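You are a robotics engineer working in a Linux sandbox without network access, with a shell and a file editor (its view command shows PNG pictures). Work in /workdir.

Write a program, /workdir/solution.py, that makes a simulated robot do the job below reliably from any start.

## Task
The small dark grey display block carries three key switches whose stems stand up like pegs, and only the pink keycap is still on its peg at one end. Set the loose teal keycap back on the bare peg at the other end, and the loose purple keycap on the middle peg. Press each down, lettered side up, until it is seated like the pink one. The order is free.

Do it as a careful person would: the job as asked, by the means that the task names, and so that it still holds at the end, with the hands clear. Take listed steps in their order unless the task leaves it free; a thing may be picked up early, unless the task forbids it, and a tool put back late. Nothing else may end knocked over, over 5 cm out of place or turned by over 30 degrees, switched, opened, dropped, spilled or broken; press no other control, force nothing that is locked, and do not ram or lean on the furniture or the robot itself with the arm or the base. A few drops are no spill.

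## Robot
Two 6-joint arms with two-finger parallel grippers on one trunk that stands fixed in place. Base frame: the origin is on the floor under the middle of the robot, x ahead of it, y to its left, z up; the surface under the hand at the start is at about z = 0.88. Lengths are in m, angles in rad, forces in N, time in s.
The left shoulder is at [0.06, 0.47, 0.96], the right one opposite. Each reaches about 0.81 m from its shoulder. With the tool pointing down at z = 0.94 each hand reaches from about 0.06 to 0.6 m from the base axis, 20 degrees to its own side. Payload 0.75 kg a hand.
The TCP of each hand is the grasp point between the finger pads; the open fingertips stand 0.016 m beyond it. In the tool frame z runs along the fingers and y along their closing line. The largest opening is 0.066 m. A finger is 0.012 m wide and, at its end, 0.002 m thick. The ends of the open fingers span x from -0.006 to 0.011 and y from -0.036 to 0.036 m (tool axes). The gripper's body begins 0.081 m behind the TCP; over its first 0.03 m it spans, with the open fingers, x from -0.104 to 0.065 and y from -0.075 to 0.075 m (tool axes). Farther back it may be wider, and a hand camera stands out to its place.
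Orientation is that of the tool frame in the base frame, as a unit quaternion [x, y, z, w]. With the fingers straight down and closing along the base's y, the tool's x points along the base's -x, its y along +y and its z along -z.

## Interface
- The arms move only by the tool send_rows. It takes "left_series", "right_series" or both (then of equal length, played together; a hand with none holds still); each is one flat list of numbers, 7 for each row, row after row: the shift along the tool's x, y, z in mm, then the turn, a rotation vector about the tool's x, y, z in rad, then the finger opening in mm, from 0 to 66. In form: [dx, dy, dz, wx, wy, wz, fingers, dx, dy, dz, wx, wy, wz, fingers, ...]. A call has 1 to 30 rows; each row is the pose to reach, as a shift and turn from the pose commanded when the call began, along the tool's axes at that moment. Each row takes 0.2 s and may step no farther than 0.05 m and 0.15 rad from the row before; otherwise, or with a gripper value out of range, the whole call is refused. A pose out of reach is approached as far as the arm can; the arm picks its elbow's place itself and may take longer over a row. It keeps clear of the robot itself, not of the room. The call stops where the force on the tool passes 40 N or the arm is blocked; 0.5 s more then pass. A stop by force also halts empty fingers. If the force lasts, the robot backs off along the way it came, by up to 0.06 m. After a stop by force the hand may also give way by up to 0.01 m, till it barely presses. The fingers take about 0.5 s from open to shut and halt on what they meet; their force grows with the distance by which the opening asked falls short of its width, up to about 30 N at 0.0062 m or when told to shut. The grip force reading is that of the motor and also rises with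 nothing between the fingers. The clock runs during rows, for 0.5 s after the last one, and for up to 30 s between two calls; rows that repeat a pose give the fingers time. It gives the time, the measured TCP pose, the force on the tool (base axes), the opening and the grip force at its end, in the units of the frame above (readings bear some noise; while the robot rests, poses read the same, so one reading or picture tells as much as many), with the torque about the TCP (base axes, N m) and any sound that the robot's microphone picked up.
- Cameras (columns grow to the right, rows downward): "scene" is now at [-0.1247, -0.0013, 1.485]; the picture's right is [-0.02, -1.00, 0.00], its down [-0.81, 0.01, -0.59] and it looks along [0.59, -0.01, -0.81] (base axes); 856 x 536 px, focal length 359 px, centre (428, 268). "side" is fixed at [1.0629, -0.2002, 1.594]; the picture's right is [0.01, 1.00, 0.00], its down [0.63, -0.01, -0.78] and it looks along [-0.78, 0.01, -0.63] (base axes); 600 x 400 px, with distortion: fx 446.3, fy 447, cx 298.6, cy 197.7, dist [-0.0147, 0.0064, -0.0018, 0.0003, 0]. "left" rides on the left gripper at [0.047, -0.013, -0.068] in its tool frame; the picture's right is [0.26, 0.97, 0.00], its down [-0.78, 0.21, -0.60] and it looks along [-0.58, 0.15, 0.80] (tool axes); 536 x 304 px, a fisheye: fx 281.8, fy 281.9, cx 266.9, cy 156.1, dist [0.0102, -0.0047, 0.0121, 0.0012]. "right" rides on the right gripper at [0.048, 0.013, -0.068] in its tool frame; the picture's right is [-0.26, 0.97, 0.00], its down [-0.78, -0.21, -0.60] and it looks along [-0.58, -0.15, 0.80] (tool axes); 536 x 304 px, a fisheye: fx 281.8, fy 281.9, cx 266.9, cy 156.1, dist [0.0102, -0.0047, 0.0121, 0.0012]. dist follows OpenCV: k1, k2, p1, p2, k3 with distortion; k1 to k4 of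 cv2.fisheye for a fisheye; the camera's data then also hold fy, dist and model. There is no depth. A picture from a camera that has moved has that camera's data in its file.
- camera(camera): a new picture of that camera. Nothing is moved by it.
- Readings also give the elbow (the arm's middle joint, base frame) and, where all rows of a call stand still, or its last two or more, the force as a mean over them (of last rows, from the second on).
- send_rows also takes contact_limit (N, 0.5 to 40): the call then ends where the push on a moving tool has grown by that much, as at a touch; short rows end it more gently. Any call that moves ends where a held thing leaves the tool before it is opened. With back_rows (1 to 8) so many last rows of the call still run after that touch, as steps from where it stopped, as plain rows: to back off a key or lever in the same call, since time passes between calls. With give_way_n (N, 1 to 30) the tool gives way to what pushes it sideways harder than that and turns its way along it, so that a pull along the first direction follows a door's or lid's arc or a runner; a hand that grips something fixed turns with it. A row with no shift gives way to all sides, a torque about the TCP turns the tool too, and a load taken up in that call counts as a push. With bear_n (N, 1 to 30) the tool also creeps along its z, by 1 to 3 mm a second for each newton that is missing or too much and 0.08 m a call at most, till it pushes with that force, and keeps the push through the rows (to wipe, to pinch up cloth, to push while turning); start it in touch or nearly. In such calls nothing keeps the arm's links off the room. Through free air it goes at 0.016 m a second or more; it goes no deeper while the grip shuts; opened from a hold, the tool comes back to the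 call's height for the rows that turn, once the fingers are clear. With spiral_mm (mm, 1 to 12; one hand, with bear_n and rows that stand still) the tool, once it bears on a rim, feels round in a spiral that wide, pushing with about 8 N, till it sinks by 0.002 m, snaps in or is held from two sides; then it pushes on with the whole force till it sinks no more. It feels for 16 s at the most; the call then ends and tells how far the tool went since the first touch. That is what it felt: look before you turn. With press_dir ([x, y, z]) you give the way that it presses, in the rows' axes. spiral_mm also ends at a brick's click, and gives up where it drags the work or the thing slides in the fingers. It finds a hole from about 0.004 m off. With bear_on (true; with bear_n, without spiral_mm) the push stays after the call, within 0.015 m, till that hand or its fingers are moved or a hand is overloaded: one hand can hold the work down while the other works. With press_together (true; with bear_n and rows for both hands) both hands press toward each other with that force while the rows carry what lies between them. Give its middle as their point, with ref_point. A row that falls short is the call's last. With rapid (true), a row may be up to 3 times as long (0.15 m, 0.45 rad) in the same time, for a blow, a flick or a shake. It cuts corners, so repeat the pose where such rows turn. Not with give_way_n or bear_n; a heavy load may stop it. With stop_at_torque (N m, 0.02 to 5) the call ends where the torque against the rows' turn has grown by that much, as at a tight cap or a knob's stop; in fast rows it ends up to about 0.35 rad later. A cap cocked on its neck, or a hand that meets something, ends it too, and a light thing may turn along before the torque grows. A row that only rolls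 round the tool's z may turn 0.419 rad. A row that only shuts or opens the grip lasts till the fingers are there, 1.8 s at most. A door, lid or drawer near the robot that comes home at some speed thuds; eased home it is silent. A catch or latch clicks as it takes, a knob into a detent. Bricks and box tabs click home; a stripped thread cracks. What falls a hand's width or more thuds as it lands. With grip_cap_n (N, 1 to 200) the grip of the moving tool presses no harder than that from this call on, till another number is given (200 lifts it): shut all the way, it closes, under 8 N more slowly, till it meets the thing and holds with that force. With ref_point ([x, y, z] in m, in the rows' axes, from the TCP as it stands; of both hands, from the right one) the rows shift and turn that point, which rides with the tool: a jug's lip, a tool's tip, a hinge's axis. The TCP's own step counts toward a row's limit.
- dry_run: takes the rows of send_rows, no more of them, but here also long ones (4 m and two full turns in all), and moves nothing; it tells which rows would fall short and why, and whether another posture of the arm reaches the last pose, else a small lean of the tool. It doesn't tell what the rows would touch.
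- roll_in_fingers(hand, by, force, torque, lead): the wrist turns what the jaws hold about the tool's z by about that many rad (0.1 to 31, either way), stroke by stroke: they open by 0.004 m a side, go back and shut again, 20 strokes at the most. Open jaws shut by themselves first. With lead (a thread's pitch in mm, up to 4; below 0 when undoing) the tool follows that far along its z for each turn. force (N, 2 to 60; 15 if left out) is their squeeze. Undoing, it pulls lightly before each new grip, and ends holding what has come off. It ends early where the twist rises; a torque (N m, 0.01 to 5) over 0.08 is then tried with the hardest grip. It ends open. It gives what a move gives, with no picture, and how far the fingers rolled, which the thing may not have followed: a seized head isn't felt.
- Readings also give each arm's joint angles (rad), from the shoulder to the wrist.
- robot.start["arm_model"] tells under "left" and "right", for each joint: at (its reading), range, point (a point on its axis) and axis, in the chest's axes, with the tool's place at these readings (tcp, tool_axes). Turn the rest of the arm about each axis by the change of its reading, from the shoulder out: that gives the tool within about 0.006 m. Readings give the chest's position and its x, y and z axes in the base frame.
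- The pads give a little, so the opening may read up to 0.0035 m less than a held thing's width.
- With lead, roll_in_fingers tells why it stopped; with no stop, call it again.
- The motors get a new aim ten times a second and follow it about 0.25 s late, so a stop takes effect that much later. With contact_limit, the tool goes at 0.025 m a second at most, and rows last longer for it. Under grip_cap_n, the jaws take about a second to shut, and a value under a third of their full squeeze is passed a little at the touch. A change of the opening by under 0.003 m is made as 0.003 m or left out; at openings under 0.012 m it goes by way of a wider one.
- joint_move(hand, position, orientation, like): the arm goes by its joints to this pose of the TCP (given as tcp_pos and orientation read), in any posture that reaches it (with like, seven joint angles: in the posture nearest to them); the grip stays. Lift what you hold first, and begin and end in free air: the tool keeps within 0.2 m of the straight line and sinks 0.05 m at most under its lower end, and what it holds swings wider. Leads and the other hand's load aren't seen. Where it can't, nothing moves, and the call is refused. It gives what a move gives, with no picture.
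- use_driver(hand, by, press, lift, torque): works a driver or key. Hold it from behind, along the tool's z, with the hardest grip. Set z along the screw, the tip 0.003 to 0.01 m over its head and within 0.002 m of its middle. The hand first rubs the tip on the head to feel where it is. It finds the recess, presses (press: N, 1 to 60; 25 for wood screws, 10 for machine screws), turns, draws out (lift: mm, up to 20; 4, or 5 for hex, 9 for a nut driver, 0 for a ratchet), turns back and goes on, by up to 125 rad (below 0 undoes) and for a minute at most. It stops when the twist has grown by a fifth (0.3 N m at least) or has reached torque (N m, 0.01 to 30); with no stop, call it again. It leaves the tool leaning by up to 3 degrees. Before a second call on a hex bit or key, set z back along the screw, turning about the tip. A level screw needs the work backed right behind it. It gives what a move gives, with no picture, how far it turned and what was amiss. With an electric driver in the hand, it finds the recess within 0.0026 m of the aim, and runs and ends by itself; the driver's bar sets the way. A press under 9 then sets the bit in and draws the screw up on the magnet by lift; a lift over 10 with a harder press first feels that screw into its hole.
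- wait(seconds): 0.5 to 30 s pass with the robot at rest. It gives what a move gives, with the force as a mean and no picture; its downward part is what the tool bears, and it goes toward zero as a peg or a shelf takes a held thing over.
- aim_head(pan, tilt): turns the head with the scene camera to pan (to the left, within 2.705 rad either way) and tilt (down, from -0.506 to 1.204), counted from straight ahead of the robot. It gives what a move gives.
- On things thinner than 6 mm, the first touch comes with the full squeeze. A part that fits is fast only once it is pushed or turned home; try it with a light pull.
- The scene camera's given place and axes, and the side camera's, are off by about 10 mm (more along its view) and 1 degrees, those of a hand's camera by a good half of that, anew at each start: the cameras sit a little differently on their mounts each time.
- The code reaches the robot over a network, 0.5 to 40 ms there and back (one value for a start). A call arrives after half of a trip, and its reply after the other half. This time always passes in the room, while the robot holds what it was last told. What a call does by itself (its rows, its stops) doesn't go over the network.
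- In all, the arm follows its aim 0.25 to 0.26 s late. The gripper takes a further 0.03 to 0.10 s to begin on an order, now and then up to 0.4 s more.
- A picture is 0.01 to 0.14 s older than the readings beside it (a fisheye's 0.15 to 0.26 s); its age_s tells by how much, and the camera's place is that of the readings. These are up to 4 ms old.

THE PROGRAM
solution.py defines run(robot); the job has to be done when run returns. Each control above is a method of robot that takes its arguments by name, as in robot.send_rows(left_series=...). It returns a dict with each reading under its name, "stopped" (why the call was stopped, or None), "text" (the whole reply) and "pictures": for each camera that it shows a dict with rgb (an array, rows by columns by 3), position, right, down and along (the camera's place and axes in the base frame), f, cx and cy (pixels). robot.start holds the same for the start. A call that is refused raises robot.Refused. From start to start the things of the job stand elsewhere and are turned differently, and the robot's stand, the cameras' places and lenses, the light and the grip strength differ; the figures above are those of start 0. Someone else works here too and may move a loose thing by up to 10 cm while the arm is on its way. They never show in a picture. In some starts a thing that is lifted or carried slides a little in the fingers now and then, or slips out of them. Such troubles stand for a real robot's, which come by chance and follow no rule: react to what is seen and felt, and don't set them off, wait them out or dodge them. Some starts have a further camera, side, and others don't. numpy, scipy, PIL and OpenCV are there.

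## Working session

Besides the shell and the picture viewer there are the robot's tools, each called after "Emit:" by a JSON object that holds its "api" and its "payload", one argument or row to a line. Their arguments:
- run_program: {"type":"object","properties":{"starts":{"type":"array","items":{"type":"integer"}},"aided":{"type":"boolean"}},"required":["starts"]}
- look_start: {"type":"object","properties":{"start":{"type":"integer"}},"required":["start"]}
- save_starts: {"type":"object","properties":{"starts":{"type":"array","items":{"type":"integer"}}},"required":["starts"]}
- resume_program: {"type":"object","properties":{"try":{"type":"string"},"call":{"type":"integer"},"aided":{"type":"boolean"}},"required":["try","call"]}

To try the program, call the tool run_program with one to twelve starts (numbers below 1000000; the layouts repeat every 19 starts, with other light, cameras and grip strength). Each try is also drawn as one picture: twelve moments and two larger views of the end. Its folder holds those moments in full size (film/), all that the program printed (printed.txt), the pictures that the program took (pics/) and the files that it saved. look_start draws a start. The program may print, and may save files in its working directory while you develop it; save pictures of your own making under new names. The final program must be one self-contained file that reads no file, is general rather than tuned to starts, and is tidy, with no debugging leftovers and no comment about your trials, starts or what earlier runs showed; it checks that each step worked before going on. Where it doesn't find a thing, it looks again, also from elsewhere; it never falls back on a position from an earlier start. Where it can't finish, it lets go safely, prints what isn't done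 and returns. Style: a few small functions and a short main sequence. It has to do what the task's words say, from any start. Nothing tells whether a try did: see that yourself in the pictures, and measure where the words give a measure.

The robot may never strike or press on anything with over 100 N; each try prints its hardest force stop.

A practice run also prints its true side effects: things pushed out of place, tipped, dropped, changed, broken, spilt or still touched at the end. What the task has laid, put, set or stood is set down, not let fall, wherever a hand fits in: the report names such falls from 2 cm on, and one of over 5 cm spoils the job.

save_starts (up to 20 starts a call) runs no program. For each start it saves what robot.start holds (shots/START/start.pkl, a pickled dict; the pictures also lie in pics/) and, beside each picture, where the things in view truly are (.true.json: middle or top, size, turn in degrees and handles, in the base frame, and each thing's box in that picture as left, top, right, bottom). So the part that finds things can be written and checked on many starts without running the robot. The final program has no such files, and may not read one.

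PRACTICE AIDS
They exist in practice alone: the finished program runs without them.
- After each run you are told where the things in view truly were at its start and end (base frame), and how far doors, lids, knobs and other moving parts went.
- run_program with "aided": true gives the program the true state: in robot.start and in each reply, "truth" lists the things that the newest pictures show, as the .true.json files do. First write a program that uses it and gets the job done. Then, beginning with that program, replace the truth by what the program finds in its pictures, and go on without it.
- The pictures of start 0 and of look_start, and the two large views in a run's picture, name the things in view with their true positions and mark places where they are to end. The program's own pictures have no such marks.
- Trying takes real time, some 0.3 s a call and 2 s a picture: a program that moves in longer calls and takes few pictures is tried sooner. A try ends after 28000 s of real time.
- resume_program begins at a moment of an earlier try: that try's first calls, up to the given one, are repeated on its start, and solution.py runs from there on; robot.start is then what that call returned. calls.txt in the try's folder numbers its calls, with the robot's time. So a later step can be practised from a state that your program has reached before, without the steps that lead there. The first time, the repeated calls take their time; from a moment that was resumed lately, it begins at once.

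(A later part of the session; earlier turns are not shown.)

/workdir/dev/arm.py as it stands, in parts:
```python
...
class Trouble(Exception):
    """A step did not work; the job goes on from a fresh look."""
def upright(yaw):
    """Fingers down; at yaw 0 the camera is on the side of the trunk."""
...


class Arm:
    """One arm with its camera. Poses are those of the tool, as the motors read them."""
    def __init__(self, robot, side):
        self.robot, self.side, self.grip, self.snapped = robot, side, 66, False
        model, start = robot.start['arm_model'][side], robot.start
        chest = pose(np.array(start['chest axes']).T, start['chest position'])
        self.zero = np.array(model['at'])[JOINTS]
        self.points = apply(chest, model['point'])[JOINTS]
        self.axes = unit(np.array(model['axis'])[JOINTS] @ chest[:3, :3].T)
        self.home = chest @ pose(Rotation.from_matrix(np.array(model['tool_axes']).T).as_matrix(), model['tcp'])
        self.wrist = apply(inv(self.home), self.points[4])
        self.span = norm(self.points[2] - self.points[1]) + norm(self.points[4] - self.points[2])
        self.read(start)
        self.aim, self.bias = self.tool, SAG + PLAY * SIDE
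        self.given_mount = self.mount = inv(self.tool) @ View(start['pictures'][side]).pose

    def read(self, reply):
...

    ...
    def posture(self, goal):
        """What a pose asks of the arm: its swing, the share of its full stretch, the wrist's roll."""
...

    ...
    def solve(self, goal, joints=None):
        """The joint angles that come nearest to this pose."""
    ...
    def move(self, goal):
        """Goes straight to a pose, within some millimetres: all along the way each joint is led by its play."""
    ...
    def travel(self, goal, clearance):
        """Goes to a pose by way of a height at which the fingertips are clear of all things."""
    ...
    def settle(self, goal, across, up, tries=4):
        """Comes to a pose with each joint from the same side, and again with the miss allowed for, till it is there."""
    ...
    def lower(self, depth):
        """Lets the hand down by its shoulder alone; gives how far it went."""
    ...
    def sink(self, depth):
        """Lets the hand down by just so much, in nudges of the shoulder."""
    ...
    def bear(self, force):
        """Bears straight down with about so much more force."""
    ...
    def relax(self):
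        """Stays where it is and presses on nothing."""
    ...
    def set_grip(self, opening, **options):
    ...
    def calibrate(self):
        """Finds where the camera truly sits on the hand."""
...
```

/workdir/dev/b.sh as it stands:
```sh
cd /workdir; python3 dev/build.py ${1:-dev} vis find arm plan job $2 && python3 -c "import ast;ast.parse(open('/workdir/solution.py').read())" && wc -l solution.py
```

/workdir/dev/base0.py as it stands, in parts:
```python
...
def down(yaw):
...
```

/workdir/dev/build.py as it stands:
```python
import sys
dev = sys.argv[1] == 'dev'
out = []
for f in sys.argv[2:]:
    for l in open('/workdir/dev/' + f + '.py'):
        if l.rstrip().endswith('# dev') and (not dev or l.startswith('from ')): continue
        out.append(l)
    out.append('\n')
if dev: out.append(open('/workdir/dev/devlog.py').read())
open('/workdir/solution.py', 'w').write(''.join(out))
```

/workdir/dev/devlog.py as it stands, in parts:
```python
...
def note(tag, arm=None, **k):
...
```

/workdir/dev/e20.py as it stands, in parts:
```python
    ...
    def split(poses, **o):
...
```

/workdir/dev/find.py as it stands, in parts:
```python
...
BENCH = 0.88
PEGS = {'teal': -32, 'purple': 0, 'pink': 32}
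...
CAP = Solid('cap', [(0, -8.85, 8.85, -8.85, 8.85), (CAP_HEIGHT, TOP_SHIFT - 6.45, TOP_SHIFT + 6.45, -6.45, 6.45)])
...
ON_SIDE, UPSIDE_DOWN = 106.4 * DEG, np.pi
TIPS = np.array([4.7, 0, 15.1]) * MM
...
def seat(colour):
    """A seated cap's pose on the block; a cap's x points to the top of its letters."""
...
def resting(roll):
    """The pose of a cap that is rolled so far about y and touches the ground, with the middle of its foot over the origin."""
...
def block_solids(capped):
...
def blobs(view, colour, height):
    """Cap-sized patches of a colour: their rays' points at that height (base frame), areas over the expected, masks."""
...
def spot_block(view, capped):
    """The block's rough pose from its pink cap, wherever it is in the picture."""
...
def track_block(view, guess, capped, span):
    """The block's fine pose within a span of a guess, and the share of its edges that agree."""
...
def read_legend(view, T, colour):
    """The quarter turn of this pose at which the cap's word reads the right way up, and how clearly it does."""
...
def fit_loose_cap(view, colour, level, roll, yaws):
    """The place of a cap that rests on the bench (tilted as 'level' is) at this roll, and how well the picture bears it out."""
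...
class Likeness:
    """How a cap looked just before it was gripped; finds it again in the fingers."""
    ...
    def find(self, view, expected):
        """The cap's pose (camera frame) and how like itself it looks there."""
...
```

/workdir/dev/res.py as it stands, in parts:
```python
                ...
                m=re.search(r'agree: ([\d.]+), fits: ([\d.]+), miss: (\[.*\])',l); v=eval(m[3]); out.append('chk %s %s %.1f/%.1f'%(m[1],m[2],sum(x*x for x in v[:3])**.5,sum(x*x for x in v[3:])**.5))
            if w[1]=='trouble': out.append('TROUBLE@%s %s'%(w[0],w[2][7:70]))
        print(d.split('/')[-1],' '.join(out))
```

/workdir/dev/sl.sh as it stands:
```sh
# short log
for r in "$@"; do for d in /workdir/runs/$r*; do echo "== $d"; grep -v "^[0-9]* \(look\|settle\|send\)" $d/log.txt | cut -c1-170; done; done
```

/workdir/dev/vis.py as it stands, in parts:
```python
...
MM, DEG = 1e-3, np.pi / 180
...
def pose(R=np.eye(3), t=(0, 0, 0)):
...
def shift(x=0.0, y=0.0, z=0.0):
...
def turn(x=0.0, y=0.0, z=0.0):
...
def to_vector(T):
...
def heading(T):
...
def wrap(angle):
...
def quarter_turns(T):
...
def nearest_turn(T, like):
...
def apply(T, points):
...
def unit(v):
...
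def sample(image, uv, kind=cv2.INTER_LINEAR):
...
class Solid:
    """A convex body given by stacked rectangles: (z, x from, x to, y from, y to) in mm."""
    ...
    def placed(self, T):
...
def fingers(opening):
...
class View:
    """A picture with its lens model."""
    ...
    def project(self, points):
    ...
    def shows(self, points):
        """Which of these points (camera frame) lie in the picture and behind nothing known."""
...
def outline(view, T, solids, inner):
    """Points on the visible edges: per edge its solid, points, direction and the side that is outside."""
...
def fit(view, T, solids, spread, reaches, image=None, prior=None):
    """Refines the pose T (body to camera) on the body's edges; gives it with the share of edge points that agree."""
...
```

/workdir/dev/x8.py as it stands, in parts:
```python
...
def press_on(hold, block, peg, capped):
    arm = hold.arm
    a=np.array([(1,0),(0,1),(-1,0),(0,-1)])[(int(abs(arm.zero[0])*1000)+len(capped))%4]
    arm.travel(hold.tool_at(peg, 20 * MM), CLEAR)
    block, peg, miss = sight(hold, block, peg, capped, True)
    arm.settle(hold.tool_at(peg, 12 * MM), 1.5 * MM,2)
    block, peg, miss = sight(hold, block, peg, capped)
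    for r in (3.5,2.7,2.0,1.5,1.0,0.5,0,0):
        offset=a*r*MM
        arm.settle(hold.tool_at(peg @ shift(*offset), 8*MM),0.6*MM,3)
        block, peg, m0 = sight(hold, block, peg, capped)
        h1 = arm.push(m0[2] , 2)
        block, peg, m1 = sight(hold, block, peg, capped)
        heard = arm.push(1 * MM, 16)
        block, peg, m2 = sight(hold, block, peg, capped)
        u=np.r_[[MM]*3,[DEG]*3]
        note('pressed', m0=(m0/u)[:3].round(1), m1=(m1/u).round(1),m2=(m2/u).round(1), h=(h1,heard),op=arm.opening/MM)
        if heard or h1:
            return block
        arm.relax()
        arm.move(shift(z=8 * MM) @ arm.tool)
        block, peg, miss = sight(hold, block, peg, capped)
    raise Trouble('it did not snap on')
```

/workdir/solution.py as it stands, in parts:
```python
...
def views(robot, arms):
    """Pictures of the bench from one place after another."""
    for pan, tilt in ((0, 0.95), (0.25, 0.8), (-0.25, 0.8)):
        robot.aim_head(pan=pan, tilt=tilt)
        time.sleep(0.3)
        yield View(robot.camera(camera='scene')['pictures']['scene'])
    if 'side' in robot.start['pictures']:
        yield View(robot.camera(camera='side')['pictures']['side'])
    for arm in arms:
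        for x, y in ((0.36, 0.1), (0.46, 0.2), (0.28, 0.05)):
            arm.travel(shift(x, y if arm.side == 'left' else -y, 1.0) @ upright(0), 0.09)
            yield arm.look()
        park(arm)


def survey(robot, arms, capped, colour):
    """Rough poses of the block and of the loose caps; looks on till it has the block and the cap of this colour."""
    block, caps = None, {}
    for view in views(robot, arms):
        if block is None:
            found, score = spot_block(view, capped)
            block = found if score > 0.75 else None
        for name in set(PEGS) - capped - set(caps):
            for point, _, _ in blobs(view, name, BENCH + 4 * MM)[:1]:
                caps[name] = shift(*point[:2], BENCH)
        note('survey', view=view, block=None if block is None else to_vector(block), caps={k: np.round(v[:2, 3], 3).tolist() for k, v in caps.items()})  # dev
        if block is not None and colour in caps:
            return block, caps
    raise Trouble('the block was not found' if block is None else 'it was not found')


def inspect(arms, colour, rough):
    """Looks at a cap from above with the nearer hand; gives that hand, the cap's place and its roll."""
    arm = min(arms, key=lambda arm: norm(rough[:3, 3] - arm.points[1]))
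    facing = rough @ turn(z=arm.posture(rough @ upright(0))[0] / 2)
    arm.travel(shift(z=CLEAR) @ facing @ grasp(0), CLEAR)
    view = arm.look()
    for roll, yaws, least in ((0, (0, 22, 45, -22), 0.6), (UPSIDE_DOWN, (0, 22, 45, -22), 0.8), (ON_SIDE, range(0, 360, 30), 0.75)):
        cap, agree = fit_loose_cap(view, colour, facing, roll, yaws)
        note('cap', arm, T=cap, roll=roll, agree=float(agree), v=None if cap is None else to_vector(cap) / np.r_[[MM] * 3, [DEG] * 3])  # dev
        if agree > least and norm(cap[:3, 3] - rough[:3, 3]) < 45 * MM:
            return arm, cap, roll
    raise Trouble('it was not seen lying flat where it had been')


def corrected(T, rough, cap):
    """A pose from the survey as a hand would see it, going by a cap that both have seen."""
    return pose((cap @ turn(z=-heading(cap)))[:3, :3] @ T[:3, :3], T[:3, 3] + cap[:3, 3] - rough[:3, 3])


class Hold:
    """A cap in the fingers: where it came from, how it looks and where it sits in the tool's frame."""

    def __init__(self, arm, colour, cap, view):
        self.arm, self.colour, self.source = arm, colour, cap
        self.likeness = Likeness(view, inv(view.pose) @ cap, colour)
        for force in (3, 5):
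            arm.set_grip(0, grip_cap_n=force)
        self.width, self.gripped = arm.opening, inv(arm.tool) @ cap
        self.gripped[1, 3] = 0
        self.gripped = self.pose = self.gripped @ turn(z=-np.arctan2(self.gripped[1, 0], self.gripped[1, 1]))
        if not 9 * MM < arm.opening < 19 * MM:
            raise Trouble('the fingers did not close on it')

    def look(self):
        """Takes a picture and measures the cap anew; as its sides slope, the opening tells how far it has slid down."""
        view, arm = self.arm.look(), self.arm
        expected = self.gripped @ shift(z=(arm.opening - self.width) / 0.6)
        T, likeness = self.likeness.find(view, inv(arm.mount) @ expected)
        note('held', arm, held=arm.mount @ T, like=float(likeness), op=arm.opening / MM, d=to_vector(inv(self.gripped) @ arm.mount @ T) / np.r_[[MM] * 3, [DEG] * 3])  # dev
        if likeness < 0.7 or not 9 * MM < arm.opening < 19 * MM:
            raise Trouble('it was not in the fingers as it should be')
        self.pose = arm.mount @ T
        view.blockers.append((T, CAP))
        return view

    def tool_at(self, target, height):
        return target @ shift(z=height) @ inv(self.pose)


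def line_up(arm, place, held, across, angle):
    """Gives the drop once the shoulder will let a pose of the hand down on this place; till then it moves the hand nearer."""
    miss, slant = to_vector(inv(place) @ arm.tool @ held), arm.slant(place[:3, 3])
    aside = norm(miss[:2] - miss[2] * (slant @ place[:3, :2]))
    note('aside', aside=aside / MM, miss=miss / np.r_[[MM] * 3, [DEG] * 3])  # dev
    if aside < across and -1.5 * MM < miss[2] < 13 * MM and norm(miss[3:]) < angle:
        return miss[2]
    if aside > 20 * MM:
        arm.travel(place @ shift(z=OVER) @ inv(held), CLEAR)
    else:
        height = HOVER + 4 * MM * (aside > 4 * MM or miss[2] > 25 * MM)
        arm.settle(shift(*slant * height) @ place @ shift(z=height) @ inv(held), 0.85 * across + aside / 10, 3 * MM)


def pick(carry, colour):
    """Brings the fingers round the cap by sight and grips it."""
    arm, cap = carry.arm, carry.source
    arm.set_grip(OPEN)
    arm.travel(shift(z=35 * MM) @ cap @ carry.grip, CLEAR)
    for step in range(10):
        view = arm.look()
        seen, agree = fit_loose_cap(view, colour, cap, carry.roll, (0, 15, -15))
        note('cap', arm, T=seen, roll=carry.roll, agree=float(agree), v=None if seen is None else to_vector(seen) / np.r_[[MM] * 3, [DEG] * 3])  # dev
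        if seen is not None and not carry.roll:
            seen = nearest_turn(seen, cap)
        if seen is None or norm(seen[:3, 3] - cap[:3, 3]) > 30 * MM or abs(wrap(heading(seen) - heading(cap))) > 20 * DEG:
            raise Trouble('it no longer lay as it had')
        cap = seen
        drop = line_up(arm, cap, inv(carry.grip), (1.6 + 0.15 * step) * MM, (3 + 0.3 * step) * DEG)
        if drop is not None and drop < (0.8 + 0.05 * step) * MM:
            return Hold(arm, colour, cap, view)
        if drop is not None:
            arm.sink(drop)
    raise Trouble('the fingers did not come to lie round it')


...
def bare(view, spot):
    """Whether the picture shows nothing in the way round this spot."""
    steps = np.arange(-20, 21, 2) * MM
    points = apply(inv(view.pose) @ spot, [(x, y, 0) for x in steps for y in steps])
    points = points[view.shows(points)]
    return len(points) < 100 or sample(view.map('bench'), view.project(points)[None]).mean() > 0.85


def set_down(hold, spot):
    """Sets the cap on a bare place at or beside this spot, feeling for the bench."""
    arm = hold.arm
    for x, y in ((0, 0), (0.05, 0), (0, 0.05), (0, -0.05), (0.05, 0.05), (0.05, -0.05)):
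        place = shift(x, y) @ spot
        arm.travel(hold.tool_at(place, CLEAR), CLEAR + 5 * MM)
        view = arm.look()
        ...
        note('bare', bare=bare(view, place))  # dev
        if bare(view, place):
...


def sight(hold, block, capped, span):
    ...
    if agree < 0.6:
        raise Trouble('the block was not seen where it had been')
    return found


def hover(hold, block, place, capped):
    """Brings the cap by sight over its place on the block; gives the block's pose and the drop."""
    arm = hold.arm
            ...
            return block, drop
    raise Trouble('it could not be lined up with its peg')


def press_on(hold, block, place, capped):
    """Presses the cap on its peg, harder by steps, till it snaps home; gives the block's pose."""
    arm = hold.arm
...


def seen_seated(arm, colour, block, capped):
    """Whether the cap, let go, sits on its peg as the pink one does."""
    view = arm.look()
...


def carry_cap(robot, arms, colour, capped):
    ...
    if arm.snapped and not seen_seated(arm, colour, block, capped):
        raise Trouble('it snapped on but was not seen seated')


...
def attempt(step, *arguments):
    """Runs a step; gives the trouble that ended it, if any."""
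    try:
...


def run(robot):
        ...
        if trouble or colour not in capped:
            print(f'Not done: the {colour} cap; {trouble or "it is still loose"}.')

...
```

View /tmp/m.png

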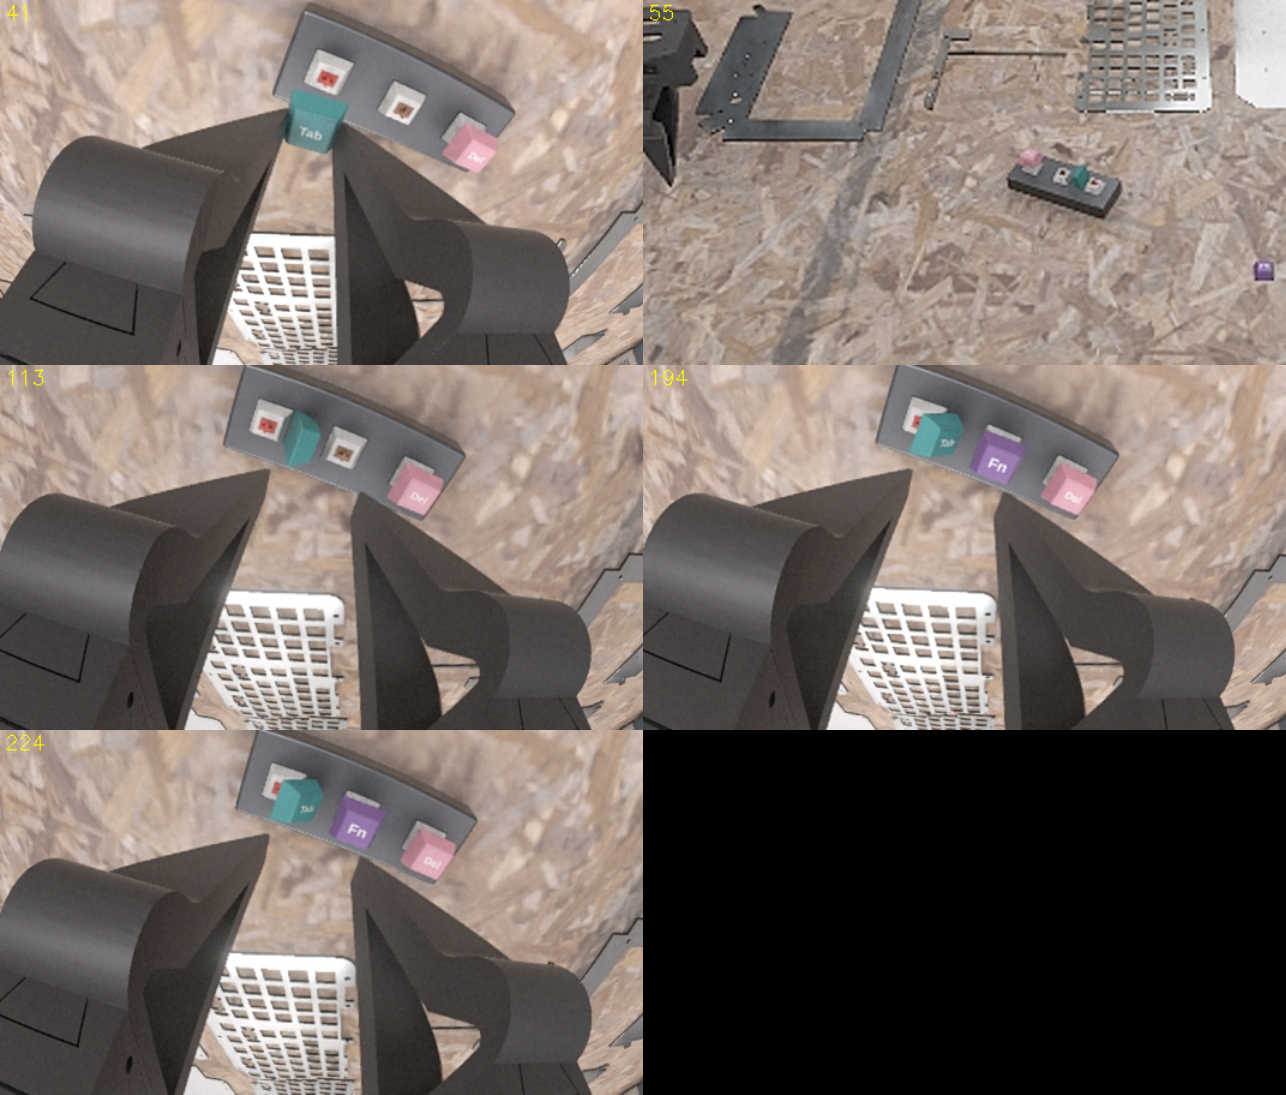

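```bash
cd /workdir/dev; mkdir -p v27; cp vis.py find.py arm.py plan.py job.py v27/; cat > plan.py <<'EOF'
from arm import *  # dev

GRIP_HEIGHT, OPEN, CLEAR = 2.8 * MM, 34, 52 * MM
LEANS = np.arange(-32, 37, 4) * DEG
HAND = fingers(OPEN * MM) + [Solid('body', [(-81, -104, 65, -75, 75), (-120, -104, 65, -75, 75)]),
                             Solid('camera', [(-50, 30, 75, -35, 35), (-90, 30, 75, -35, 35)])]
SWEEP = TIPS + MM * np.array([(x * (4.8 + 0.28 * up), side * y, -up) for up in range(0, 37, 6) for x in (-1, 0, 1)
                              for side in (-1, 1) for y in np.linspace(7, OPEN / 2 + 1.7 + 0.44 * up, 5)])
BULK = MM * np.array([(x, y, 16) for x in range(-50, 51, 5) for y in (-20, -10, 10, 20)]
                     + [(x, y, 36) for x in range(-40, 41, 5) for y in (-8, 0, 8)])
Carry = namedtuple('Carry', 'cost arm source target grip roll end_roll', defaults=(0, 0))


def gap(points, solids):
    return min((points @ solid.normals.T - solid.levels).max(1).min() for solid in solids)


def beside(block, T):
    """How far a place lies outside the block's outline."""
    return norm(np.maximum(np.abs((inv(block) @ T)[:2, 3]) - BULK[:, :2].max(0), 0))


def grasp(lean, roll=0):
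    """The tool's pose at a cap's place: it grips an upright cap by its sloping sides, a tipped one by the edges of its foot."""
    height, touch = (8.3 * MM, [0, 0, -3.5]) if roll else (GRIP_HEIGHT, [4 * np.clip(lean / (20 * DEG), -1, 1), 0, 0])
    return shift(z=height) @ turn(y=np.pi - lean) @ shift(*-TIPS - MM * np.array(touch))


def strain(arm, tool):
    """The cost of a pose near the ends of the arm's reach or of its wrist's twist."""
    _, stretch, twist = arm.posture(tool)
    reach = (max(stretch - 0.915, 0) / 0.027) ** 3 + (max(0.6 - stretch, 0) / 0.05) ** 2
    return reach + (twist / (130 * DEG)) ** 2 + (max(abs(twist) - 140 * DEG, 0) / (5 * DEG)) ** 2


class Planner:
    """Chooses the hand, the grip and the goal of the next carry, given the block and the other loose caps."""

    def __init__(self, arms, block, others):
        self.arms, self.block, self.others = arms, block, others
        self.obstacles = np.vstack([apply(block, BULK), *(apply(T, CAP.corners) for T in others)])

    def cost(self, arm, cap, grip):
        """The cost of gripping a cap at this pose; on the block, the camera sees most when it looks across the row."""
        cost = strain(arm, cap @ grip)
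        if cap[2, 3] > self.block[2, 3] + 15 * MM:
            return cost + 0.7 * abs(np.cos(heading(cap) - heading(self.block)))
        if cost < 50:
            cost += (max(10 * MM - gap(apply(inv(cap @ grip), self.obstacles), HAND), 0) / (3 * MM)) ** 2
        return cost

    def free_spots(self, cap, width):
        """Poses on the bench before the robot, clear of what lies there and well in from its edge."""
        nearest = np.clip(min(T[0, 3] for T in (cap, self.block, *self.others)), 0.31, 0.38)
        spots = [shift(x, y, self.block[2, 3]) for x in nearest + np.array([0, 0.03, 0.06]) for y in np.arange(-width, width + 0.01, 0.03)]
        return [spot @ turn(z=yaw * DEG) for spot in spots for yaw in range(0, 360, 45)
                if norm(self.obstacles[:, :2] - spot[:2, 3], axis=1).min() > 40 * MM]

    def to_free_spot(self, carry, grips):
        """The carry, ending at a near spot where these grips are easy."""
        def cost(spot):
            return 20 * norm(spot[:2, 3] - carry.source[:2, 3]) + sum(self.cost(carry.arm, spot, grip) for grip in grips)
        return carry._replace(target=min(self.free_spots(carry.source, 0.21), key=cost))

    def easiest(self, source, target):
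        """The easiest way for one hand to take a cap from one pose to another; both are given as that hand faces the cap."""
        return min((Carry(self.cost(arm, start, grip) + self.cost(arm, end, grip) + (lean / (10 * DEG)) ** 2, arm, start, end, grip)
                    for lean, grip in zip(LEANS, map(grasp, LEANS)) for arm in self.arms
                    for start, end in zip(quarter_turns(source), quarter_turns(target))), key=first)

    def to_peg(self, cap, peg):
        """A carry to the peg, or, where no hand reaches both well, to a spot from which the other hand takes the cap on."""
        direct = self.easiest(cap, peg)
        options = [(direct.cost, direct)]
        for spot in self.free_spots(cap, 0.09) if direct.cost > 7 else []:
            leg = self.easiest(cap, spot)
            if leg.cost + 5 < min(options, key=first)[0]:
                options.append((leg.cost + 5 + self.easiest(spot, peg).cost, leg))
        return min(options, key=first)[1]

    def righting(self, cap, roll):
        """A carry that rolls a tipped cap past its balance towards upright; where no hand can do that here, one that only moves it."""
        faces, options = quarter_turns(cap), []
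        ways, angle = ([(faces[0], roll), (faces[2], -roll)], 56 * DEG) if roll == ON_SIDE else (product(faces, (roll, -roll)), 68 * DEG)
        for arm, (start, roll), lean in product(self.arms, ways, LEANS):
            cost = self.cost(arm, start, grasp(lean, roll)) + (lean / (25 * DEG)) ** 2
            options.append(Carry(cost + 12, arm, start, None, grasp(lean, roll), roll, roll))
            if abs(lean + np.sign(roll) * angle - LEANS.mean()) < 35 * DEG:
                options.append(options[-1]._replace(cost=cost, end_roll=roll - np.sign(roll) * angle))
        best = min(options, key=first)
        return self.to_free_spot(best, [resting(best.end_roll) @ inv(resting(best.roll)) @ best.grip,
                                        grasp(-np.sign(best.roll) * 28 * DEG, best.roll)])

    def clearing(self, middle, capped):
        """A carry that takes a cap off or away from the block, however it lies, with the fingers clear of the block as they shut."""
        solids, options = [solid.placed(self.block) for solid in block_solids(capped)], []
        for yaw, depth, off, lean in product(range(0, 360, 15), (2, 4.5), (-3, 0, 3), LEANS[4::4]):
            height = max(middle[2] - depth * MM - GRIP_HEIGHT, 0)
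            start, grip = self.block @ shift(*middle[:2], height) @ turn(z=yaw * DEG) @ shift(off * MM), grasp(lean)
            cost = (max(5 * MM - gap(apply(start @ grip, SWEEP), solids), 0) / (1.5 * MM)) ** 2
            cost += abs(off) / 3 + 3 / depth + (lean / (14 * DEG)) ** 2 + abs(np.sin(2 * yaw * DEG))
            options += [Carry(cost + strain(arm, start @ grip), arm, start, None, grip) for arm in self.arms]
        best = min(options, key=first)
        return self.to_free_spot(best, [best.grip])
EOF
cat > job.py <<'EOF'
from plan import *  # dev

HOVER, OVER = 8 * MM, 22 * MM


def park(arm):
    arm.travel(shift(0.33, 0.36 if arm.side == 'left' else -0.36, 1.06) @ upright(0), 0.09)


def prepare(arm):
    """Takes the hand out of the way and finds its camera's place, against one background after another."""
    park(arm)
    for yaw in (25, -50, 25):
        if arm.calibrate():
            return
        arm.move(arm.tool @ turn(z=yaw * DEG))


def views(robot, arms):
    """Pictures of the bench from one place after another."""
    for pan, tilt in ((0, 0.95), (0.25, 0.8), (-0.25, 0.8)):
        robot.aim_head(pan=pan, tilt=tilt)
        time.sleep(0.3)
        yield View(robot.camera(camera='scene')['pictures']['scene'])
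    if 'side' in robot.start['pictures']:
        yield View(robot.camera(camera='side')['pictures']['side'])
    for arm in arms:
        for x, y in ((0.36, 0.1), (0.46, 0.2), (0.28, 0.05)):
            arm.travel(shift(x, y if arm.side == 'left' else -y, 1.0) @ upright(0), 0.09)
            yield arm.look()
        park(arm)


def survey(robot, arms, capped, colour):
    """Rough poses of the block, of the cap of this colour and of other loose caps; looks on till it has the first two."""
    block, caps = None, {}
    for view in views(robot, arms):
        if block is None:
            found, score = spot_block(view, capped)
            block = found if score > 0.75 else None
        for name in set(PEGS) - capped - set(caps):
            for point, _, _ in blobs(view, name, BENCH + 4 * MM)[:1]:
                caps[name] = shift(*point[:2], BENCH)
        note('survey', view=view, block=None if block is None else to_vector(block), caps={k: np.round(v[:2, 3], 3).tolist() for k, v in caps.items()})  # dev
        if block is not None and colour in caps:
            return block, caps.pop(colour), list(caps.values())
    raise Trouble('the block was not found' if block is None else 'it was not found')


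def sight(view, block, capped, span):
    """The block's fine pose in a hand's picture: within a span of where it was, or else anywhere."""
    found, agree = track_block(view, block, capped, span)
    if agree < 0.6:
        spotted, _ = spot_block(view, capped)
        found, agree = track_block(view, block if spotted is None else spotted, capped, 14 * MM)
    note('sight', block=found, capped=list(capped), agree=float(agree), b=found[:3, 3] / MM)  # dev
    if agree < 0.6:
        raise Trouble('the block was not seen where it had been')
    return found


def look_down(arm, place, yaw=0):
    """Takes a picture of a place from above; gives it with that place turned as the hand faces it."""
    facing = place @ turn(z=arm.posture(place @ upright(0))[0] / 2 + yaw)
    arm.travel(shift(z=CLEAR) @ facing @ grasp(0), CLEAR)
    return arm.look(), facing


def inspect(arm, colour, rough):
    """The place and the roll of a cap that lies on the open bench."""
    view, facing = look_down(arm, rough)
    for roll, yaws, least in ((0, (0, 22, 45, -22), 0.6), (UPSIDE_DOWN, (0, 22, 45, -22), 0.8), (ON_SIDE, range(0, 360, 30), 0.75)):
        cap, agree = fit_loose_cap(view, colour, facing, roll, yaws)
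        note('cap', arm, T=cap, roll=roll, agree=float(agree), v=None if cap is None else to_vector(cap) / np.r_[[MM] * 3, [DEG] * 3])  # dev
        if agree > least and norm(cap[:3, 3] - rough[:3, 3]) < 45 * MM:
            return cap, roll
    raise Trouble('it was not seen lying flat where it had been')


def locate(arm, colour, block, capped):
    """The middle of a cap on or near the block, in the block's frame: where its rays from several sides meet."""
    across, eyes = [], []
    for yaw in (-60, 0, 60):
        view, _ = look_down(arm, shift(*block[:2, 3], BENCH + 10 * MM), yaw * DEG)
        block = sight(view, block, capped, 14 * MM)
        for point, _, _ in blobs(view, colour, block[2, 3] + 15 * MM)[:1]:
            eye, seen = apply(inv(block), [view.pose[:3, 3], point])
            across.append(np.eye(3) - np.outer(unit(seen - eye), unit(seen - eye)))
            eyes.append(across[-1] @ eye)
    return block, np.linalg.solve(sum(across), sum(eyes)) if len(eyes) > 1 else None


def corrected(T, rough, cap):
    """A pose from the survey as a hand would see it, going by a cap that both have seen."""
    return pose((cap @ turn(z=-heading(cap)))[:3, :3] @ T[:3, :3], T[:3, 3] + cap[:3, 3] - rough[:3, 3])


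class Hold:
    """A cap in the fingers: where it came from, how it looks and where it sits in the tool's frame."""

    def __init__(self, arm, colour, cap, view):
        self.arm, self.source = arm, cap
        self.likeness = Likeness(view, inv(view.pose) @ cap, colour)
        for force in (3, 5):
            arm.set_grip(0, grip_cap_n=force)
        self.width, self.gripped = arm.opening, inv(arm.tool) @ cap
        self.gripped[1, 3] = 0
        self.gripped = self.pose = self.gripped @ turn(z=-np.arctan2(self.gripped[1, 0], self.gripped[1, 1]))
        if arm.opening < LEAST_HELD:
            raise Trouble('the fingers did not close on it')

    def look(self):
        """Takes a picture and measures the cap anew; as its sides slope, the opening tells how far it has slid down."""
        view, arm = self.arm.look(), self.arm
        expected = self.gripped @ shift(z=(arm.opening - self.width) / 0.6)
        T, likeness = self.likeness.find(view, inv(arm.mount) @ expected)
        note('held', arm, held=arm.mount @ T, like=float(likeness), op=arm.opening / MM, d=to_vector(inv(self.gripped) @ arm.mount @ T) / np.r_[[MM] * 3, [DEG] * 3])  # dev
        if likeness < 0.7 or not 12 * MM < arm.opening < 19 * MM:
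            raise Trouble('it was not in the fingers as it should be')
        self.pose = arm.mount @ T
        view.blockers.append((T, CAP))
        return view

    def tool_at(self, target, height):
        return target @ shift(z=height) @ inv(self.pose)


def line_up(arm, place, held, across, angle):
    """Gives the drop once the shoulder will let a pose of the hand down on this place; till then it moves the hand nearer."""
    miss, slant = to_vector(inv(place) @ arm.tool @ held), arm.slant(place[:3, 3])
    aside = norm(miss[:2] - miss[2] * (slant @ place[:3, :2]))
    note('aside', aside=aside / MM, miss=miss / np.r_[[MM] * 3, [DEG] * 3])  # dev
    if aside < across and -1.5 * MM < miss[2] < 13 * MM and norm(miss[3:]) < angle:
        return miss[2]
    if aside > 20 * MM:
        arm.travel(place @ shift(z=OVER) @ inv(held), CLEAR)
    else:
        height = HOVER + 4 * MM * (aside > 4 * MM or miss[2] > 25 * MM)
        arm.settle(shift(*slant * height) @ place @ shift(z=height) @ inv(held), 0.85 * across + aside / 10, 3 * MM)


def see_again(view, cap, colour, roll):
    """The pose of a cap on the bench, seen anew from nearer."""
    seen, agree = fit_loose_cap(view, colour, cap, roll, (0, 15, -15))
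    note('cap', T=seen, roll=roll, agree=float(agree), v=None if seen is None else to_vector(seen) / np.r_[[MM] * 3, [DEG] * 3])  # dev
    if seen is not None and not roll:
        seen = nearest_turn(seen, cap)
    if seen is None or norm(seen[:3, 3] - cap[:3, 3]) > 30 * MM or abs(wrap(heading(seen) - heading(cap))) > 20 * DEG:
        raise Trouble('it no longer lay as it had')
    return seen


def pick(carry, looker, colour, see):
    """Brings the fingers round the cap by sight and grips it; 'see' gives its place from a picture and its last place."""
    arm, cap = carry.arm, carry.source
    note('plan', side=carry.arm.side, cost=carry.cost, lean=np.arcsin((carry.grip)[0, 2]) / DEG, roll=np.array([carry.roll, carry.end_roll]) / DEG, yaws=np.array([heading(carry.source), heading(carry.target)]) / DEG, to=carry.target[:3, 3] / MM)  # dev
    if arm is not looker:
        park(looker)
    arm.set_grip(OPEN)
    arm.travel(shift(z=35 * MM) @ cap @ carry.grip, CLEAR)
    for step in range(10):
        view = arm.look()
        cap = see(view, cap)
        drop = line_up(arm, cap, inv(carry.grip), (1.6 + 0.15 * step) * MM, (3 + 0.3 * step) * DEG)
        if drop is not None and drop < (0.8 + 0.05 * step) * MM:
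            return Hold(arm, colour, cap, view)
        if drop is not None:
            arm.sink(drop)
    raise Trouble('the fingers did not come to lie round it')


def let_go(arm):
    arm.relax()
    arm.set_grip(max(28, arm.opening / MM + 8) if arm.grip == 0 else arm.grip)
    arm.move(shift(z=35 * MM) @ arm.tool)


def bare(view, spot):
    """Whether the picture shows nothing in the way round this spot."""
    steps = np.arange(-20, 21, 2) * MM
    points = apply(inv(view.pose) @ spot, [(x, y, 0) for x in steps for y in steps])
    points = points[view.shows(points)]
    return len(points) < 100 or sample(view.map('bench'), view.project(points)[None]).mean() > 0.85


def set_down(hold, spot):
    """Sets the cap on a bare place at or beside this spot, feeling for the bench."""
    arm = hold.arm
    for x, y in ((0, 0), (0.05, 0), (0, 0.05), (0, -0.05), (0.05, 0.05), (0.05, -0.05)):
        place = shift(x, y) @ spot
        arm.travel(hold.tool_at(place, CLEAR), CLEAR + 5 * MM)
        view = arm.look()
        view.blockers.append((inv(arm.mount), Solid('cap', [(0, -10, 20, -11, 11), (26, -10, 20, -11, 11)])))
        note('bare', bare=bare(view, place))  # dev
        if bare(view, place):
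            break
    arm.settle(hold.tool_at(place, 10 * MM), 3 * MM, 3 * MM)
    for depth in (18, 12, 12, 12):
        if arm.lower(depth * MM) < (depth - 4) * MM:
            break


def hover(hold, block, place, capped):
    """Brings the cap by sight over its place on the block; gives the block's pose and the drop."""
    arm = hold.arm
    arm.travel(hold.tool_at(block @ place, OVER), CLEAR)
    for step in range(10):
        block = sight(hold.look(), block, capped, 14 * MM if step < 2 else 4 * MM)
        if strain(arm, hold.tool_at(block @ place, 0)) > 25:
            raise Trouble('its peg was out of this hand\'s reach')
        drop = line_up(arm, block @ place, hold.pose, (0.7 + 0.1 * step) * MM, (3 + 0.3 * step) * DEG)
        if drop is not None:
            return block, drop
    raise Trouble('it could not be lined up with its peg')


def press_on(hold, block, place, capped):
    """Presses the cap on its peg, harder by steps, till it snaps home; gives the block's pose."""
    arm = hold.arm
    block, drop = hover(hold, block, place, capped)
    arm.lower(drop + 1 * MM)
    arm.set_grip(0, grip_cap_n=15)
    for force in (10, 5, 4):
        arm.bear(force)
        if arm.snapped:
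            note('snapped', force=force)  # dev
            return block
    note('nosnap')  # dev
    arm.relax()
    raise Trouble('it did not snap on')


def seen_seated(arm, colour, block, capped):
    """Whether the cap, let go, sits on its peg as the pink one does."""
    view = arm.look()
    block, agree = track_block(view, block, capped, 8 * MM)
    expected = inv(view.pose) @ block @ seat(colour)
    T, fits = fit(view, expected, [CAP], np.r_[[2 * MM] * 3, [3 * DEG] * 3], (2, 1.5))
    miss = to_vector(inv(expected) @ T)
    note('check', arm, block=block, capped=list(capped), agree=float(agree), fits=float(fits), miss=miss / np.r_[[MM] * 3, [DEG] * 3], clear=float(read_legend(view, T, colour)[1]))  # dev
    return min(agree, fits) > 0.6 and norm(miss[:3]) < 3 * MM and norm(miss[3:]) < 6 * DEG


def clear_away(arms, looker, colour, block, others, capped):
    """Takes a cap that lies on or against the block out to the open bench; gives False where it lies clear of it."""
    block, middle = locate(looker, colour, block, capped)
    note('locate', middle=None if middle is None else middle / MM)  # dev
    if middle is None or beside(block, block @ shift(*middle)) > 26 * MM:
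        return False
    carry = Planner(arms, block, others).clearing(middle, capped)
    arm, place = carry.arm, inv(block) @ carry.source
    hold = pick(carry, looker, colour, lambda view, last: sight(view, last @ inv(place), capped, 8 * MM) @ place)
    block, gripping = hold.source @ inv(place), arm.tool
    try:
        arm.move(shift(z=16 * MM) @ gripping)
        if norm(sight(arm.look(), block, capped, 8 * MM)[:3, 3] - block[:3, 3]) > 7 * MM:
            raise Trouble('the block came up with it')
    except Trouble:
        arm.move(gripping)
        raise
    set_down(hold, shift(z=5 * MM) @ carry.target)
    return True


def carry_cap(robot, arms, colour, capped):
    """One carry of a cap: onto its peg, or to a spot on the bench to free it, to right it or to pass it to the other hand."""
    block, rough, others = survey(robot, arms, capped, colour)
    looker = min(arms, key=lambda arm: norm(rough[:3, 3] - arm.points[1]))
    if beside(block, rough) < 35 * MM and clear_away(arms, looker, colour, block, others, capped):
        return
    cap, roll = inspect(looker, colour, rough)
    seen, *others = [shift(*(cap - rough)[:3, 3]) @ T for T in (block, *others)]
    planner = Planner(arms, seen, others)
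    carry = planner.righting(cap, roll) if roll else planner.to_peg(cap, seen @ seat(colour))
    hold = pick(carry, looker, colour, lambda view, last: see_again(view, last, colour, carry.roll))
    arm, spot, arm.snapped = carry.arm, hold.source, False
    try:
        if carry.target[2, 3] < seen[2, 3] + 15 * MM:
            spot = corrected(carry.target, cap, hold.source)
            hold.pose = hold.pose @ resting(carry.roll) @ inv(resting(carry.end_roll))
        else:
            block = press_on(hold, corrected(block, rough, hold.source), inv(seen) @ carry.target, capped)
    finally:
        if arm.snapped:
            capped.add(colour)
        elif arm.opening > LEAST_HELD:
            set_down(hold, spot)
        let_go(arm)
    if arm.snapped and not seen_seated(arm, colour, block, capped):
        raise Trouble('it snapped on but was not seen seated')


def withdraw(arm):
    if arm.grip == 0:
        let_go(arm)
    park(arm)


def attempt(step, *arguments):
    """Runs a step; gives the trouble that ended it, if any."""
    try:
        step(*arguments)
    except Trouble as trouble:
        note('trouble', what=str(trouble))  # dev
        return trouble


def run(robot):
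    arms, capped, troubles = [Arm(robot, 'left'), Arm(robot, 'right')], {'pink'}, {}
    for arm in arms:
        attempt(prepare, arm)
    for colour in (['teal'] * 4 + ['purple'] * 4) * 4:
        if colour not in capped:
            troubles[colour] = attempt(carry_cap, robot, arms, colour, capped)
            for arm in arms:
                attempt(withdraw, arm)
    for colour, trouble in troubles.items():
        if trouble or colour not in capped:
            print(f'Not done: the {colour} cap; {trouble or "it is still loose"}.')
EOF
sed -i 's/^HOVER, OVER = .*/HOVER, OVER, LEAST_HELD = 8 * MM, 22 * MM, 5 * MM/' job.py
cat > r1.py <<'EOF'
from job import *  # dev
DONE = {'pink'}
def run(robot):
    robot.start['pictures'] = {s: robot.camera(camera=s)['pictures'][s] for s in ('left', 'right')}
    arms, capped, troubles = [Arm(robot, 'left'), Arm(robot, 'right')], set(DONE), {}
    for arm in arms:
        arm.aim = arm.tool
        arm.set_grip(66)
        attempt(prepare, arm)
    for colour in ['teal'] * 6 + ['purple'] * 3:
        if colour not in capped:
            troubles[colour] = attempt(carry_cap, robot, arms, colour, capped)
            for arm in arms:
                attempt(withdraw, arm)
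    print(troubles, capped)
EOF
sh b.sh dev r1; awk '$2>60 && $2<82' ../runs/027_start23/calls.txt | tr '\n' ';'; grep -n "^19[0-2] " ../runs/027_start23/log.txt | cut -c1-100
```

```text
1167 solution.py
36 60.5 s send_rows;37 62.2 s send_rows;38 63.0 s send_rows;39 64.3 s send_rows;40 65.5 s send_rows;41 66.4 s send_rows;42 72.0 s send_rows;43 73.0 s send_rows;44 74.0 s aim_head;45 74.3 s camera;46 79.9 s send_rows;47 81.0 s wait;48 81.0 s camera;191:190 send l t233.1 p[327.2, 362.6, 1064.8] lag[3.0, -0.1, -1.9] F[13.0, -5.9, 6.1] op28.3 g0.0  
192:191 send r t234.1 p[330.7, -358.0, 1058.4] lag[-1.0, 0.9, -4.4] F[2.6, 1.3, -2.0] op28.3 g0.0  
193:192 survey {block: [0.46, 0.11, 0.88, -0.0, -0.0, 1.15], caps: {teal: [0.476, 0.096]}}
```

Emit:
{"api": "resume_program", "payload": {
  "try": "027_start23",
  "call": 43
}}

```text
start 23: the program ran to its end; ended at 460 s after 262 calls; force stops 0; side effects: none; picture: runs/030_start23/film.png
truly, at the start (base frame, m): keycap display block middle [0.478, 0.11, 0.893], turned 67.0 degrees; keycap middle [0.38, -0.07, 0.884], turned -90.0 degrees; keycap middle [0.4, 0.15, 0.884], turned -90.0 degrees; keycap middle [0.491, 0.139, 0.911], turned 67.0 degrees; red test key middle [0.55, -0.386, 0.915], slid to -0.0 (shut 0.0, open 0.004)
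truly, at the end (base frame, m): keycap display block middle [0.478, 0.109, 0.893], turned 67.0 degrees; red test key middle [0.55, -0.386, 0.915], slid to -0.0 (shut 0.0, open 0.004); yellow test key middle [0.55, -0.41, 0.915], slid to -0.0 (shut 0.0, open 0.004); green test key middle [0.55, -0.434, 0.915], slid to -0.0 (shut 0.0, open 0.004); blue test key middle [0.55, -0.458, 0.915], slid to -0.0 (shut 0.0, open 0.004); key tester middle [0.58, -0.43, 0.894], turned -90.0 degrees; keycap middle [0.491, 0.139, 0.911], turned 67.0 degrees; key tester switch middle [0.598, -0.474, 0.908], turned to 9.0 degrees (shut 9.0, open -9.0); keycap middle [0.478, 0.109, 0.911], turned 67.0 degrees; red-stem key switch middle [0.547, -0.565, 0.892], turned -66.0 degrees; keycap middle [0.465, 0.08, 0.911], turned 68.0 degrees; aluminium offcut middle [0.502, 0.615, 0.881], turned -26.0 degrees; five-light frame plate middle [0.664, 0.39, 0.882], turned -91.0 degrees; red-stem key switch middle [0.584, -0.562, 0.892], turned -91.0 degrees; switch tray middle [0.565, -0.6, 0.889], turned -88.0 degrees; blue-stem key switch middle [0.546, -0.64, 0.892], turned -71.0 degrees
truly, parts that move: red test key slides from 0 (shut) to 4 (open) mm: -0 at the start, -0 to -0 on the way, -0 at the end; yellow test key slides from 0 (shut) to 4 (open) mm: -0 at the start, -0 to -0 on the way, -0 at the end; green test key slides from 0 (shut) to 4 (open) mm: -0 at the start, -0 to -0 on the way, -0 at the end; blue test key slides from 0 (shut) to 4 (open) mm: -0 at the start, -0 to -0 on the way, -0 at the end; key tester switch turns from 9 (shut) to -9 (open) degrees: 9 at the start, 9 to 9 on the way, 9 at the end
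{'teal': None, 'purple': None} {'teal', 'pink', 'purple'}
```

```bash
cd /workdir/dev; sh sl.sh 030 | sed -n 3,45p | cut -c1-140; python3 res.py 030
```

```text
7 calibrate {agree: 1.0, off: [7.83, -1.36, -10.77]}
8 survey {block: [0.46, 0.11, 0.88, -0.0, -0.0, 1.2], caps: {teal: [0.477, 0.102], purple: [0.366, -0.06]}}
12 sight {agree: 0.9, b: [479.28, 109.77, 880.26]}
15 sight {agree: 0.93, b: [478.43, 111.11, 879.86]}
18 sight {agree: 0.95, b: [478.06, 109.87, 879.92]}
19 locate {middle: [-17.47, -0.7, 23.35]}
20 plan {side: left, cost: 4.31, lean: 16.0, roll: [0.0, 0.0], yaws: [-117.16, -45.0], to: [426.05, 150.0, 879.92]}
24 sight {agree: 0.9, b: [481.83, 110.07, 880.02]}
25 aside {aside: 10.0, miss: [0.89, -4.87, 46.21, 2.04, 0.32, -0.33]}
33 sight {agree: 0.77, b: [481.47, 110.51, 879.62]}
34 aside {aside: 1.05, miss: [0.7, 2.54, 13.78, -0.34, 0.68, 0.12]}
42 sight {agree: 0.77, b: [481.19, 110.32, 879.29]}
43 aside {aside: 0.3, miss: [-0.04, 0.99, 8.43, -0.08, -0.08, -0.09]}
50 sunk {miss: -0.47}
52 sight {agree: 0.77, b: [480.76, 110.31, 879.51]}
53 aside {aside: 0.78, miss: [-0.21, 0.64, -1.13, -0.6, 0.05, -0.04]}
58 sight {agree: 0.77, b: [481.19, 110.16, 879.86]}
62 bare {bare: np.True_}
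75 survey {block: [0.46, 0.11, 0.88, -0.0, -0.0, 1.2], caps: {teal: [0.419, 0.153], purple: [0.366, -0.06]}}
79 sight {agree: 0.85, b: [479.33, 109.19, 880.28]}
82 sight {agree: 0.94, b: [478.76, 111.34, 879.85]}
85 sight {agree: 0.95, b: [478.17, 109.63, 879.8]}
86 locate {middle: None}
89 cap {T: None, roll: 0, agree: 0.0, v: None}
90 cap {T: None, roll: 3.14, agree: 0.0, v: None}
91 cap {roll: 1.86, agree: 0.95, v: [430.17, 144.58, 879.16, -0.25, -0.46, 136.83]}
92 plan {side: left, cost: 0.92, lean: 24.0, roll: [-106.4, -50.4], yaws: [-43.17, 0.0], to: [407.73, 180.0, 879.01]}
97 cap {roll: -1.86, agree: 0.91, v: [429.8, 148.56, 881.33, 2.78, -0.77, -42.85]}
98 aside {aside: 6.99, miss: [-0.82, -0.97, 37.85, -2.39, -0.71, -0.04]}
102 cap {roll: -1.86, agree: 0.66, v: [430.05, 147.59, 879.85, 3.16, -0.37, -41.93]}
103 aside {aside: 1.06, miss: [1.85, 0.73, 16.27, -0.09, -0.72, -0.63]}
111 cap {roll: -1.86, agree: 0.77, v: [430.41, 148.89, 880.32, 3.01, -0.65, -40.26]}
112 aside {aside: 0.94, miss: [1.75, -0.92, 9.37, 0.18, 0.2, -1.6]}
117 sunk {miss: 0.17}
119 cap {roll: -1.86, agree: 0.71, v: [431.2, 147.7, 879.09, 2.38, 0.47, -42.33]}
120 aside {aside: 1.86, miss: [-1.44, -0.84, 1.32, 1.05, 0.59, 0.58]}
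127 sunk {miss: -0.48}
129 cap {roll: -1.86, agree: 0.66, v: [431.46, 147.53, 878.67, 2.17, 0.57, -42.34]}
130 aside {aside: 0.89, miss: [-0.08, -0.9, -0.43, 1.23, 0.41, 0.54]}
137 bare {bare: True}
147 survey {block: [0.46, 0.11, 0.88, -0.0, -0.0, 1.2], caps: {teal: [0.399, 0.189], purple: [0.366, -0.06]}}
150 cap {roll: 0, agree: 0.8, v: [412.36, 186.92, 879.54, 0.74, -0.74, -88.86]}
151 plan {side: left, cost: 1.89, lean: 8.0, roll: [0.0, 0.0], yaws: [91.14, -21.0], to: [463.93, 80.77, 906.44]}
030_start23 | 20:l c4.3 l16 relay | 92:l c0.9 l24 ROLL | 151:l c1.9 l8 snapped(p3,a2,F10) chk 0.94 0.9 0.6/1.7 | 205:r c1.2 l8 relay TROUBLE@250 stopped in row 6 (right hand): the held thing left the tool; th | 262:l c1.2 l8 snapped(p4,a4,F10) chk 0.85 0.77 0.7/0.8
```

```bash
cd /workdir/dev; python3 - <<'EOF'
s=open('job.py').read()
s=s.replace("def locate(arm, colour, block, capped):","def locate(arm, colour, rough, block, capped):")
s=s.replace("""    across, eyes = [], []
    for yaw in (-60, 0, 60):
        view, _ = look_down(arm, shift(*block[:2, 3], BENCH + 10 * MM), yaw * DEG)
""","""    place, across, eyes = shift(*(0.7 * rough + 0.3 * block)[:2, 3], BENCH + 25 * MM), [], []
    for yaw in (-60, 0, 60):
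        view, _ = look_down(arm, place, yaw * DEG)
""")
s=s.replace("def clear_away(arms, looker, colour, block, others, capped):","def clear_away(arms, looker, colour, rough, block, others, capped):")
s=s.replace("locate(looker, colour, block, capped)","locate(looker, colour, rough, block, capped)")
s=s.replace("clear_away(arms, looker, colour, block, others, capped)","clear_away(arms, looker, colour, rough, block, others, capped)")
s=s.replace("""    except Trouble:
        arm.move(gripping)
        raise""","""    except Trouble:
        if arm.opening > LEAST_HELD:
            arm.move(gripping)
        raise""")
open('job.py','w').write(s)
EOF
cat > r3.py <<'EOF'
from job import *  # dev
_press_on, _left = press_on, {}
def press_on(hold, block, place, capped):
    arm = hold.arm
    key = len(capped)
    if key in _left:
        return _press_on(hold, block, place, capped)
    _left[key] = 1
    rng = np.random.default_rng(int(abs(arm.tool[0, 3]) * 1e5) % 9973)
    block, drop = hover(hold, block, place, capped)
    across = abs(place[1, 0]) > 0.7
    kind = rng.integers(4)
    p = place.copy()
    if kind == 0:
        p[:3, 3] += np.r_[rng.uniform(-3, 3, 2), 3] * MM
    elif kind == 1:
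        p[:3, 3] += np.r_[rng.uniform(-14, 14), rng.uniform(-12, 12), 3] * MM
    elif kind == 2:
        p[:3, 3] += np.r_[rng.uniform(-8, 8), rng.choice([-1, 1]) * rng.uniform(7, 16), 1] * MM
    elif across:
        p[:3, 3] = np.r_[rng.uniform(-45, 45), rng.choice([-1, 1]) * 31, 4] * MM
    else:
        p[:3, 3] = np.r_[-61, rng.uniform(-15, 15), 4] * MM
    note('DROP', kind=int(kind), p=p[:3, 3] / MM)
    arm.travel(hold.tool_at(block @ p, 40 * MM if kind == 3 else 12 * MM), 45 * MM)
    arm.settle(hold.tool_at(block @ p, 0), 2 * MM, 2 * MM, 2)
    arm.set_grip(26)
    arm.move(shift(z=45 * MM) @ arm.tool)
    arm.opening = 0
    raise Trouble('dropped on purpose')
EOF
sh b.sh dev r3
python3 - <<'EOF'
s=open('/workdir/dev/res.py').read()
s=s.replace("""            if w[1]=='trouble'""","""            if w[1] in('DROP','locate'): out.append(w[1]+re.sub(r'\\.\\d+|[{} ]|middle:|kind:','',w[2]))
            if w[1]=='trouble'""").replace("w[2][7:70]","w[2][7:70].replace('stopped in row','row').split('left the tool')[0]")
open('/workdir/dev/res.py','w').write(s)
EOF
```

```text
1183 solution.py
```

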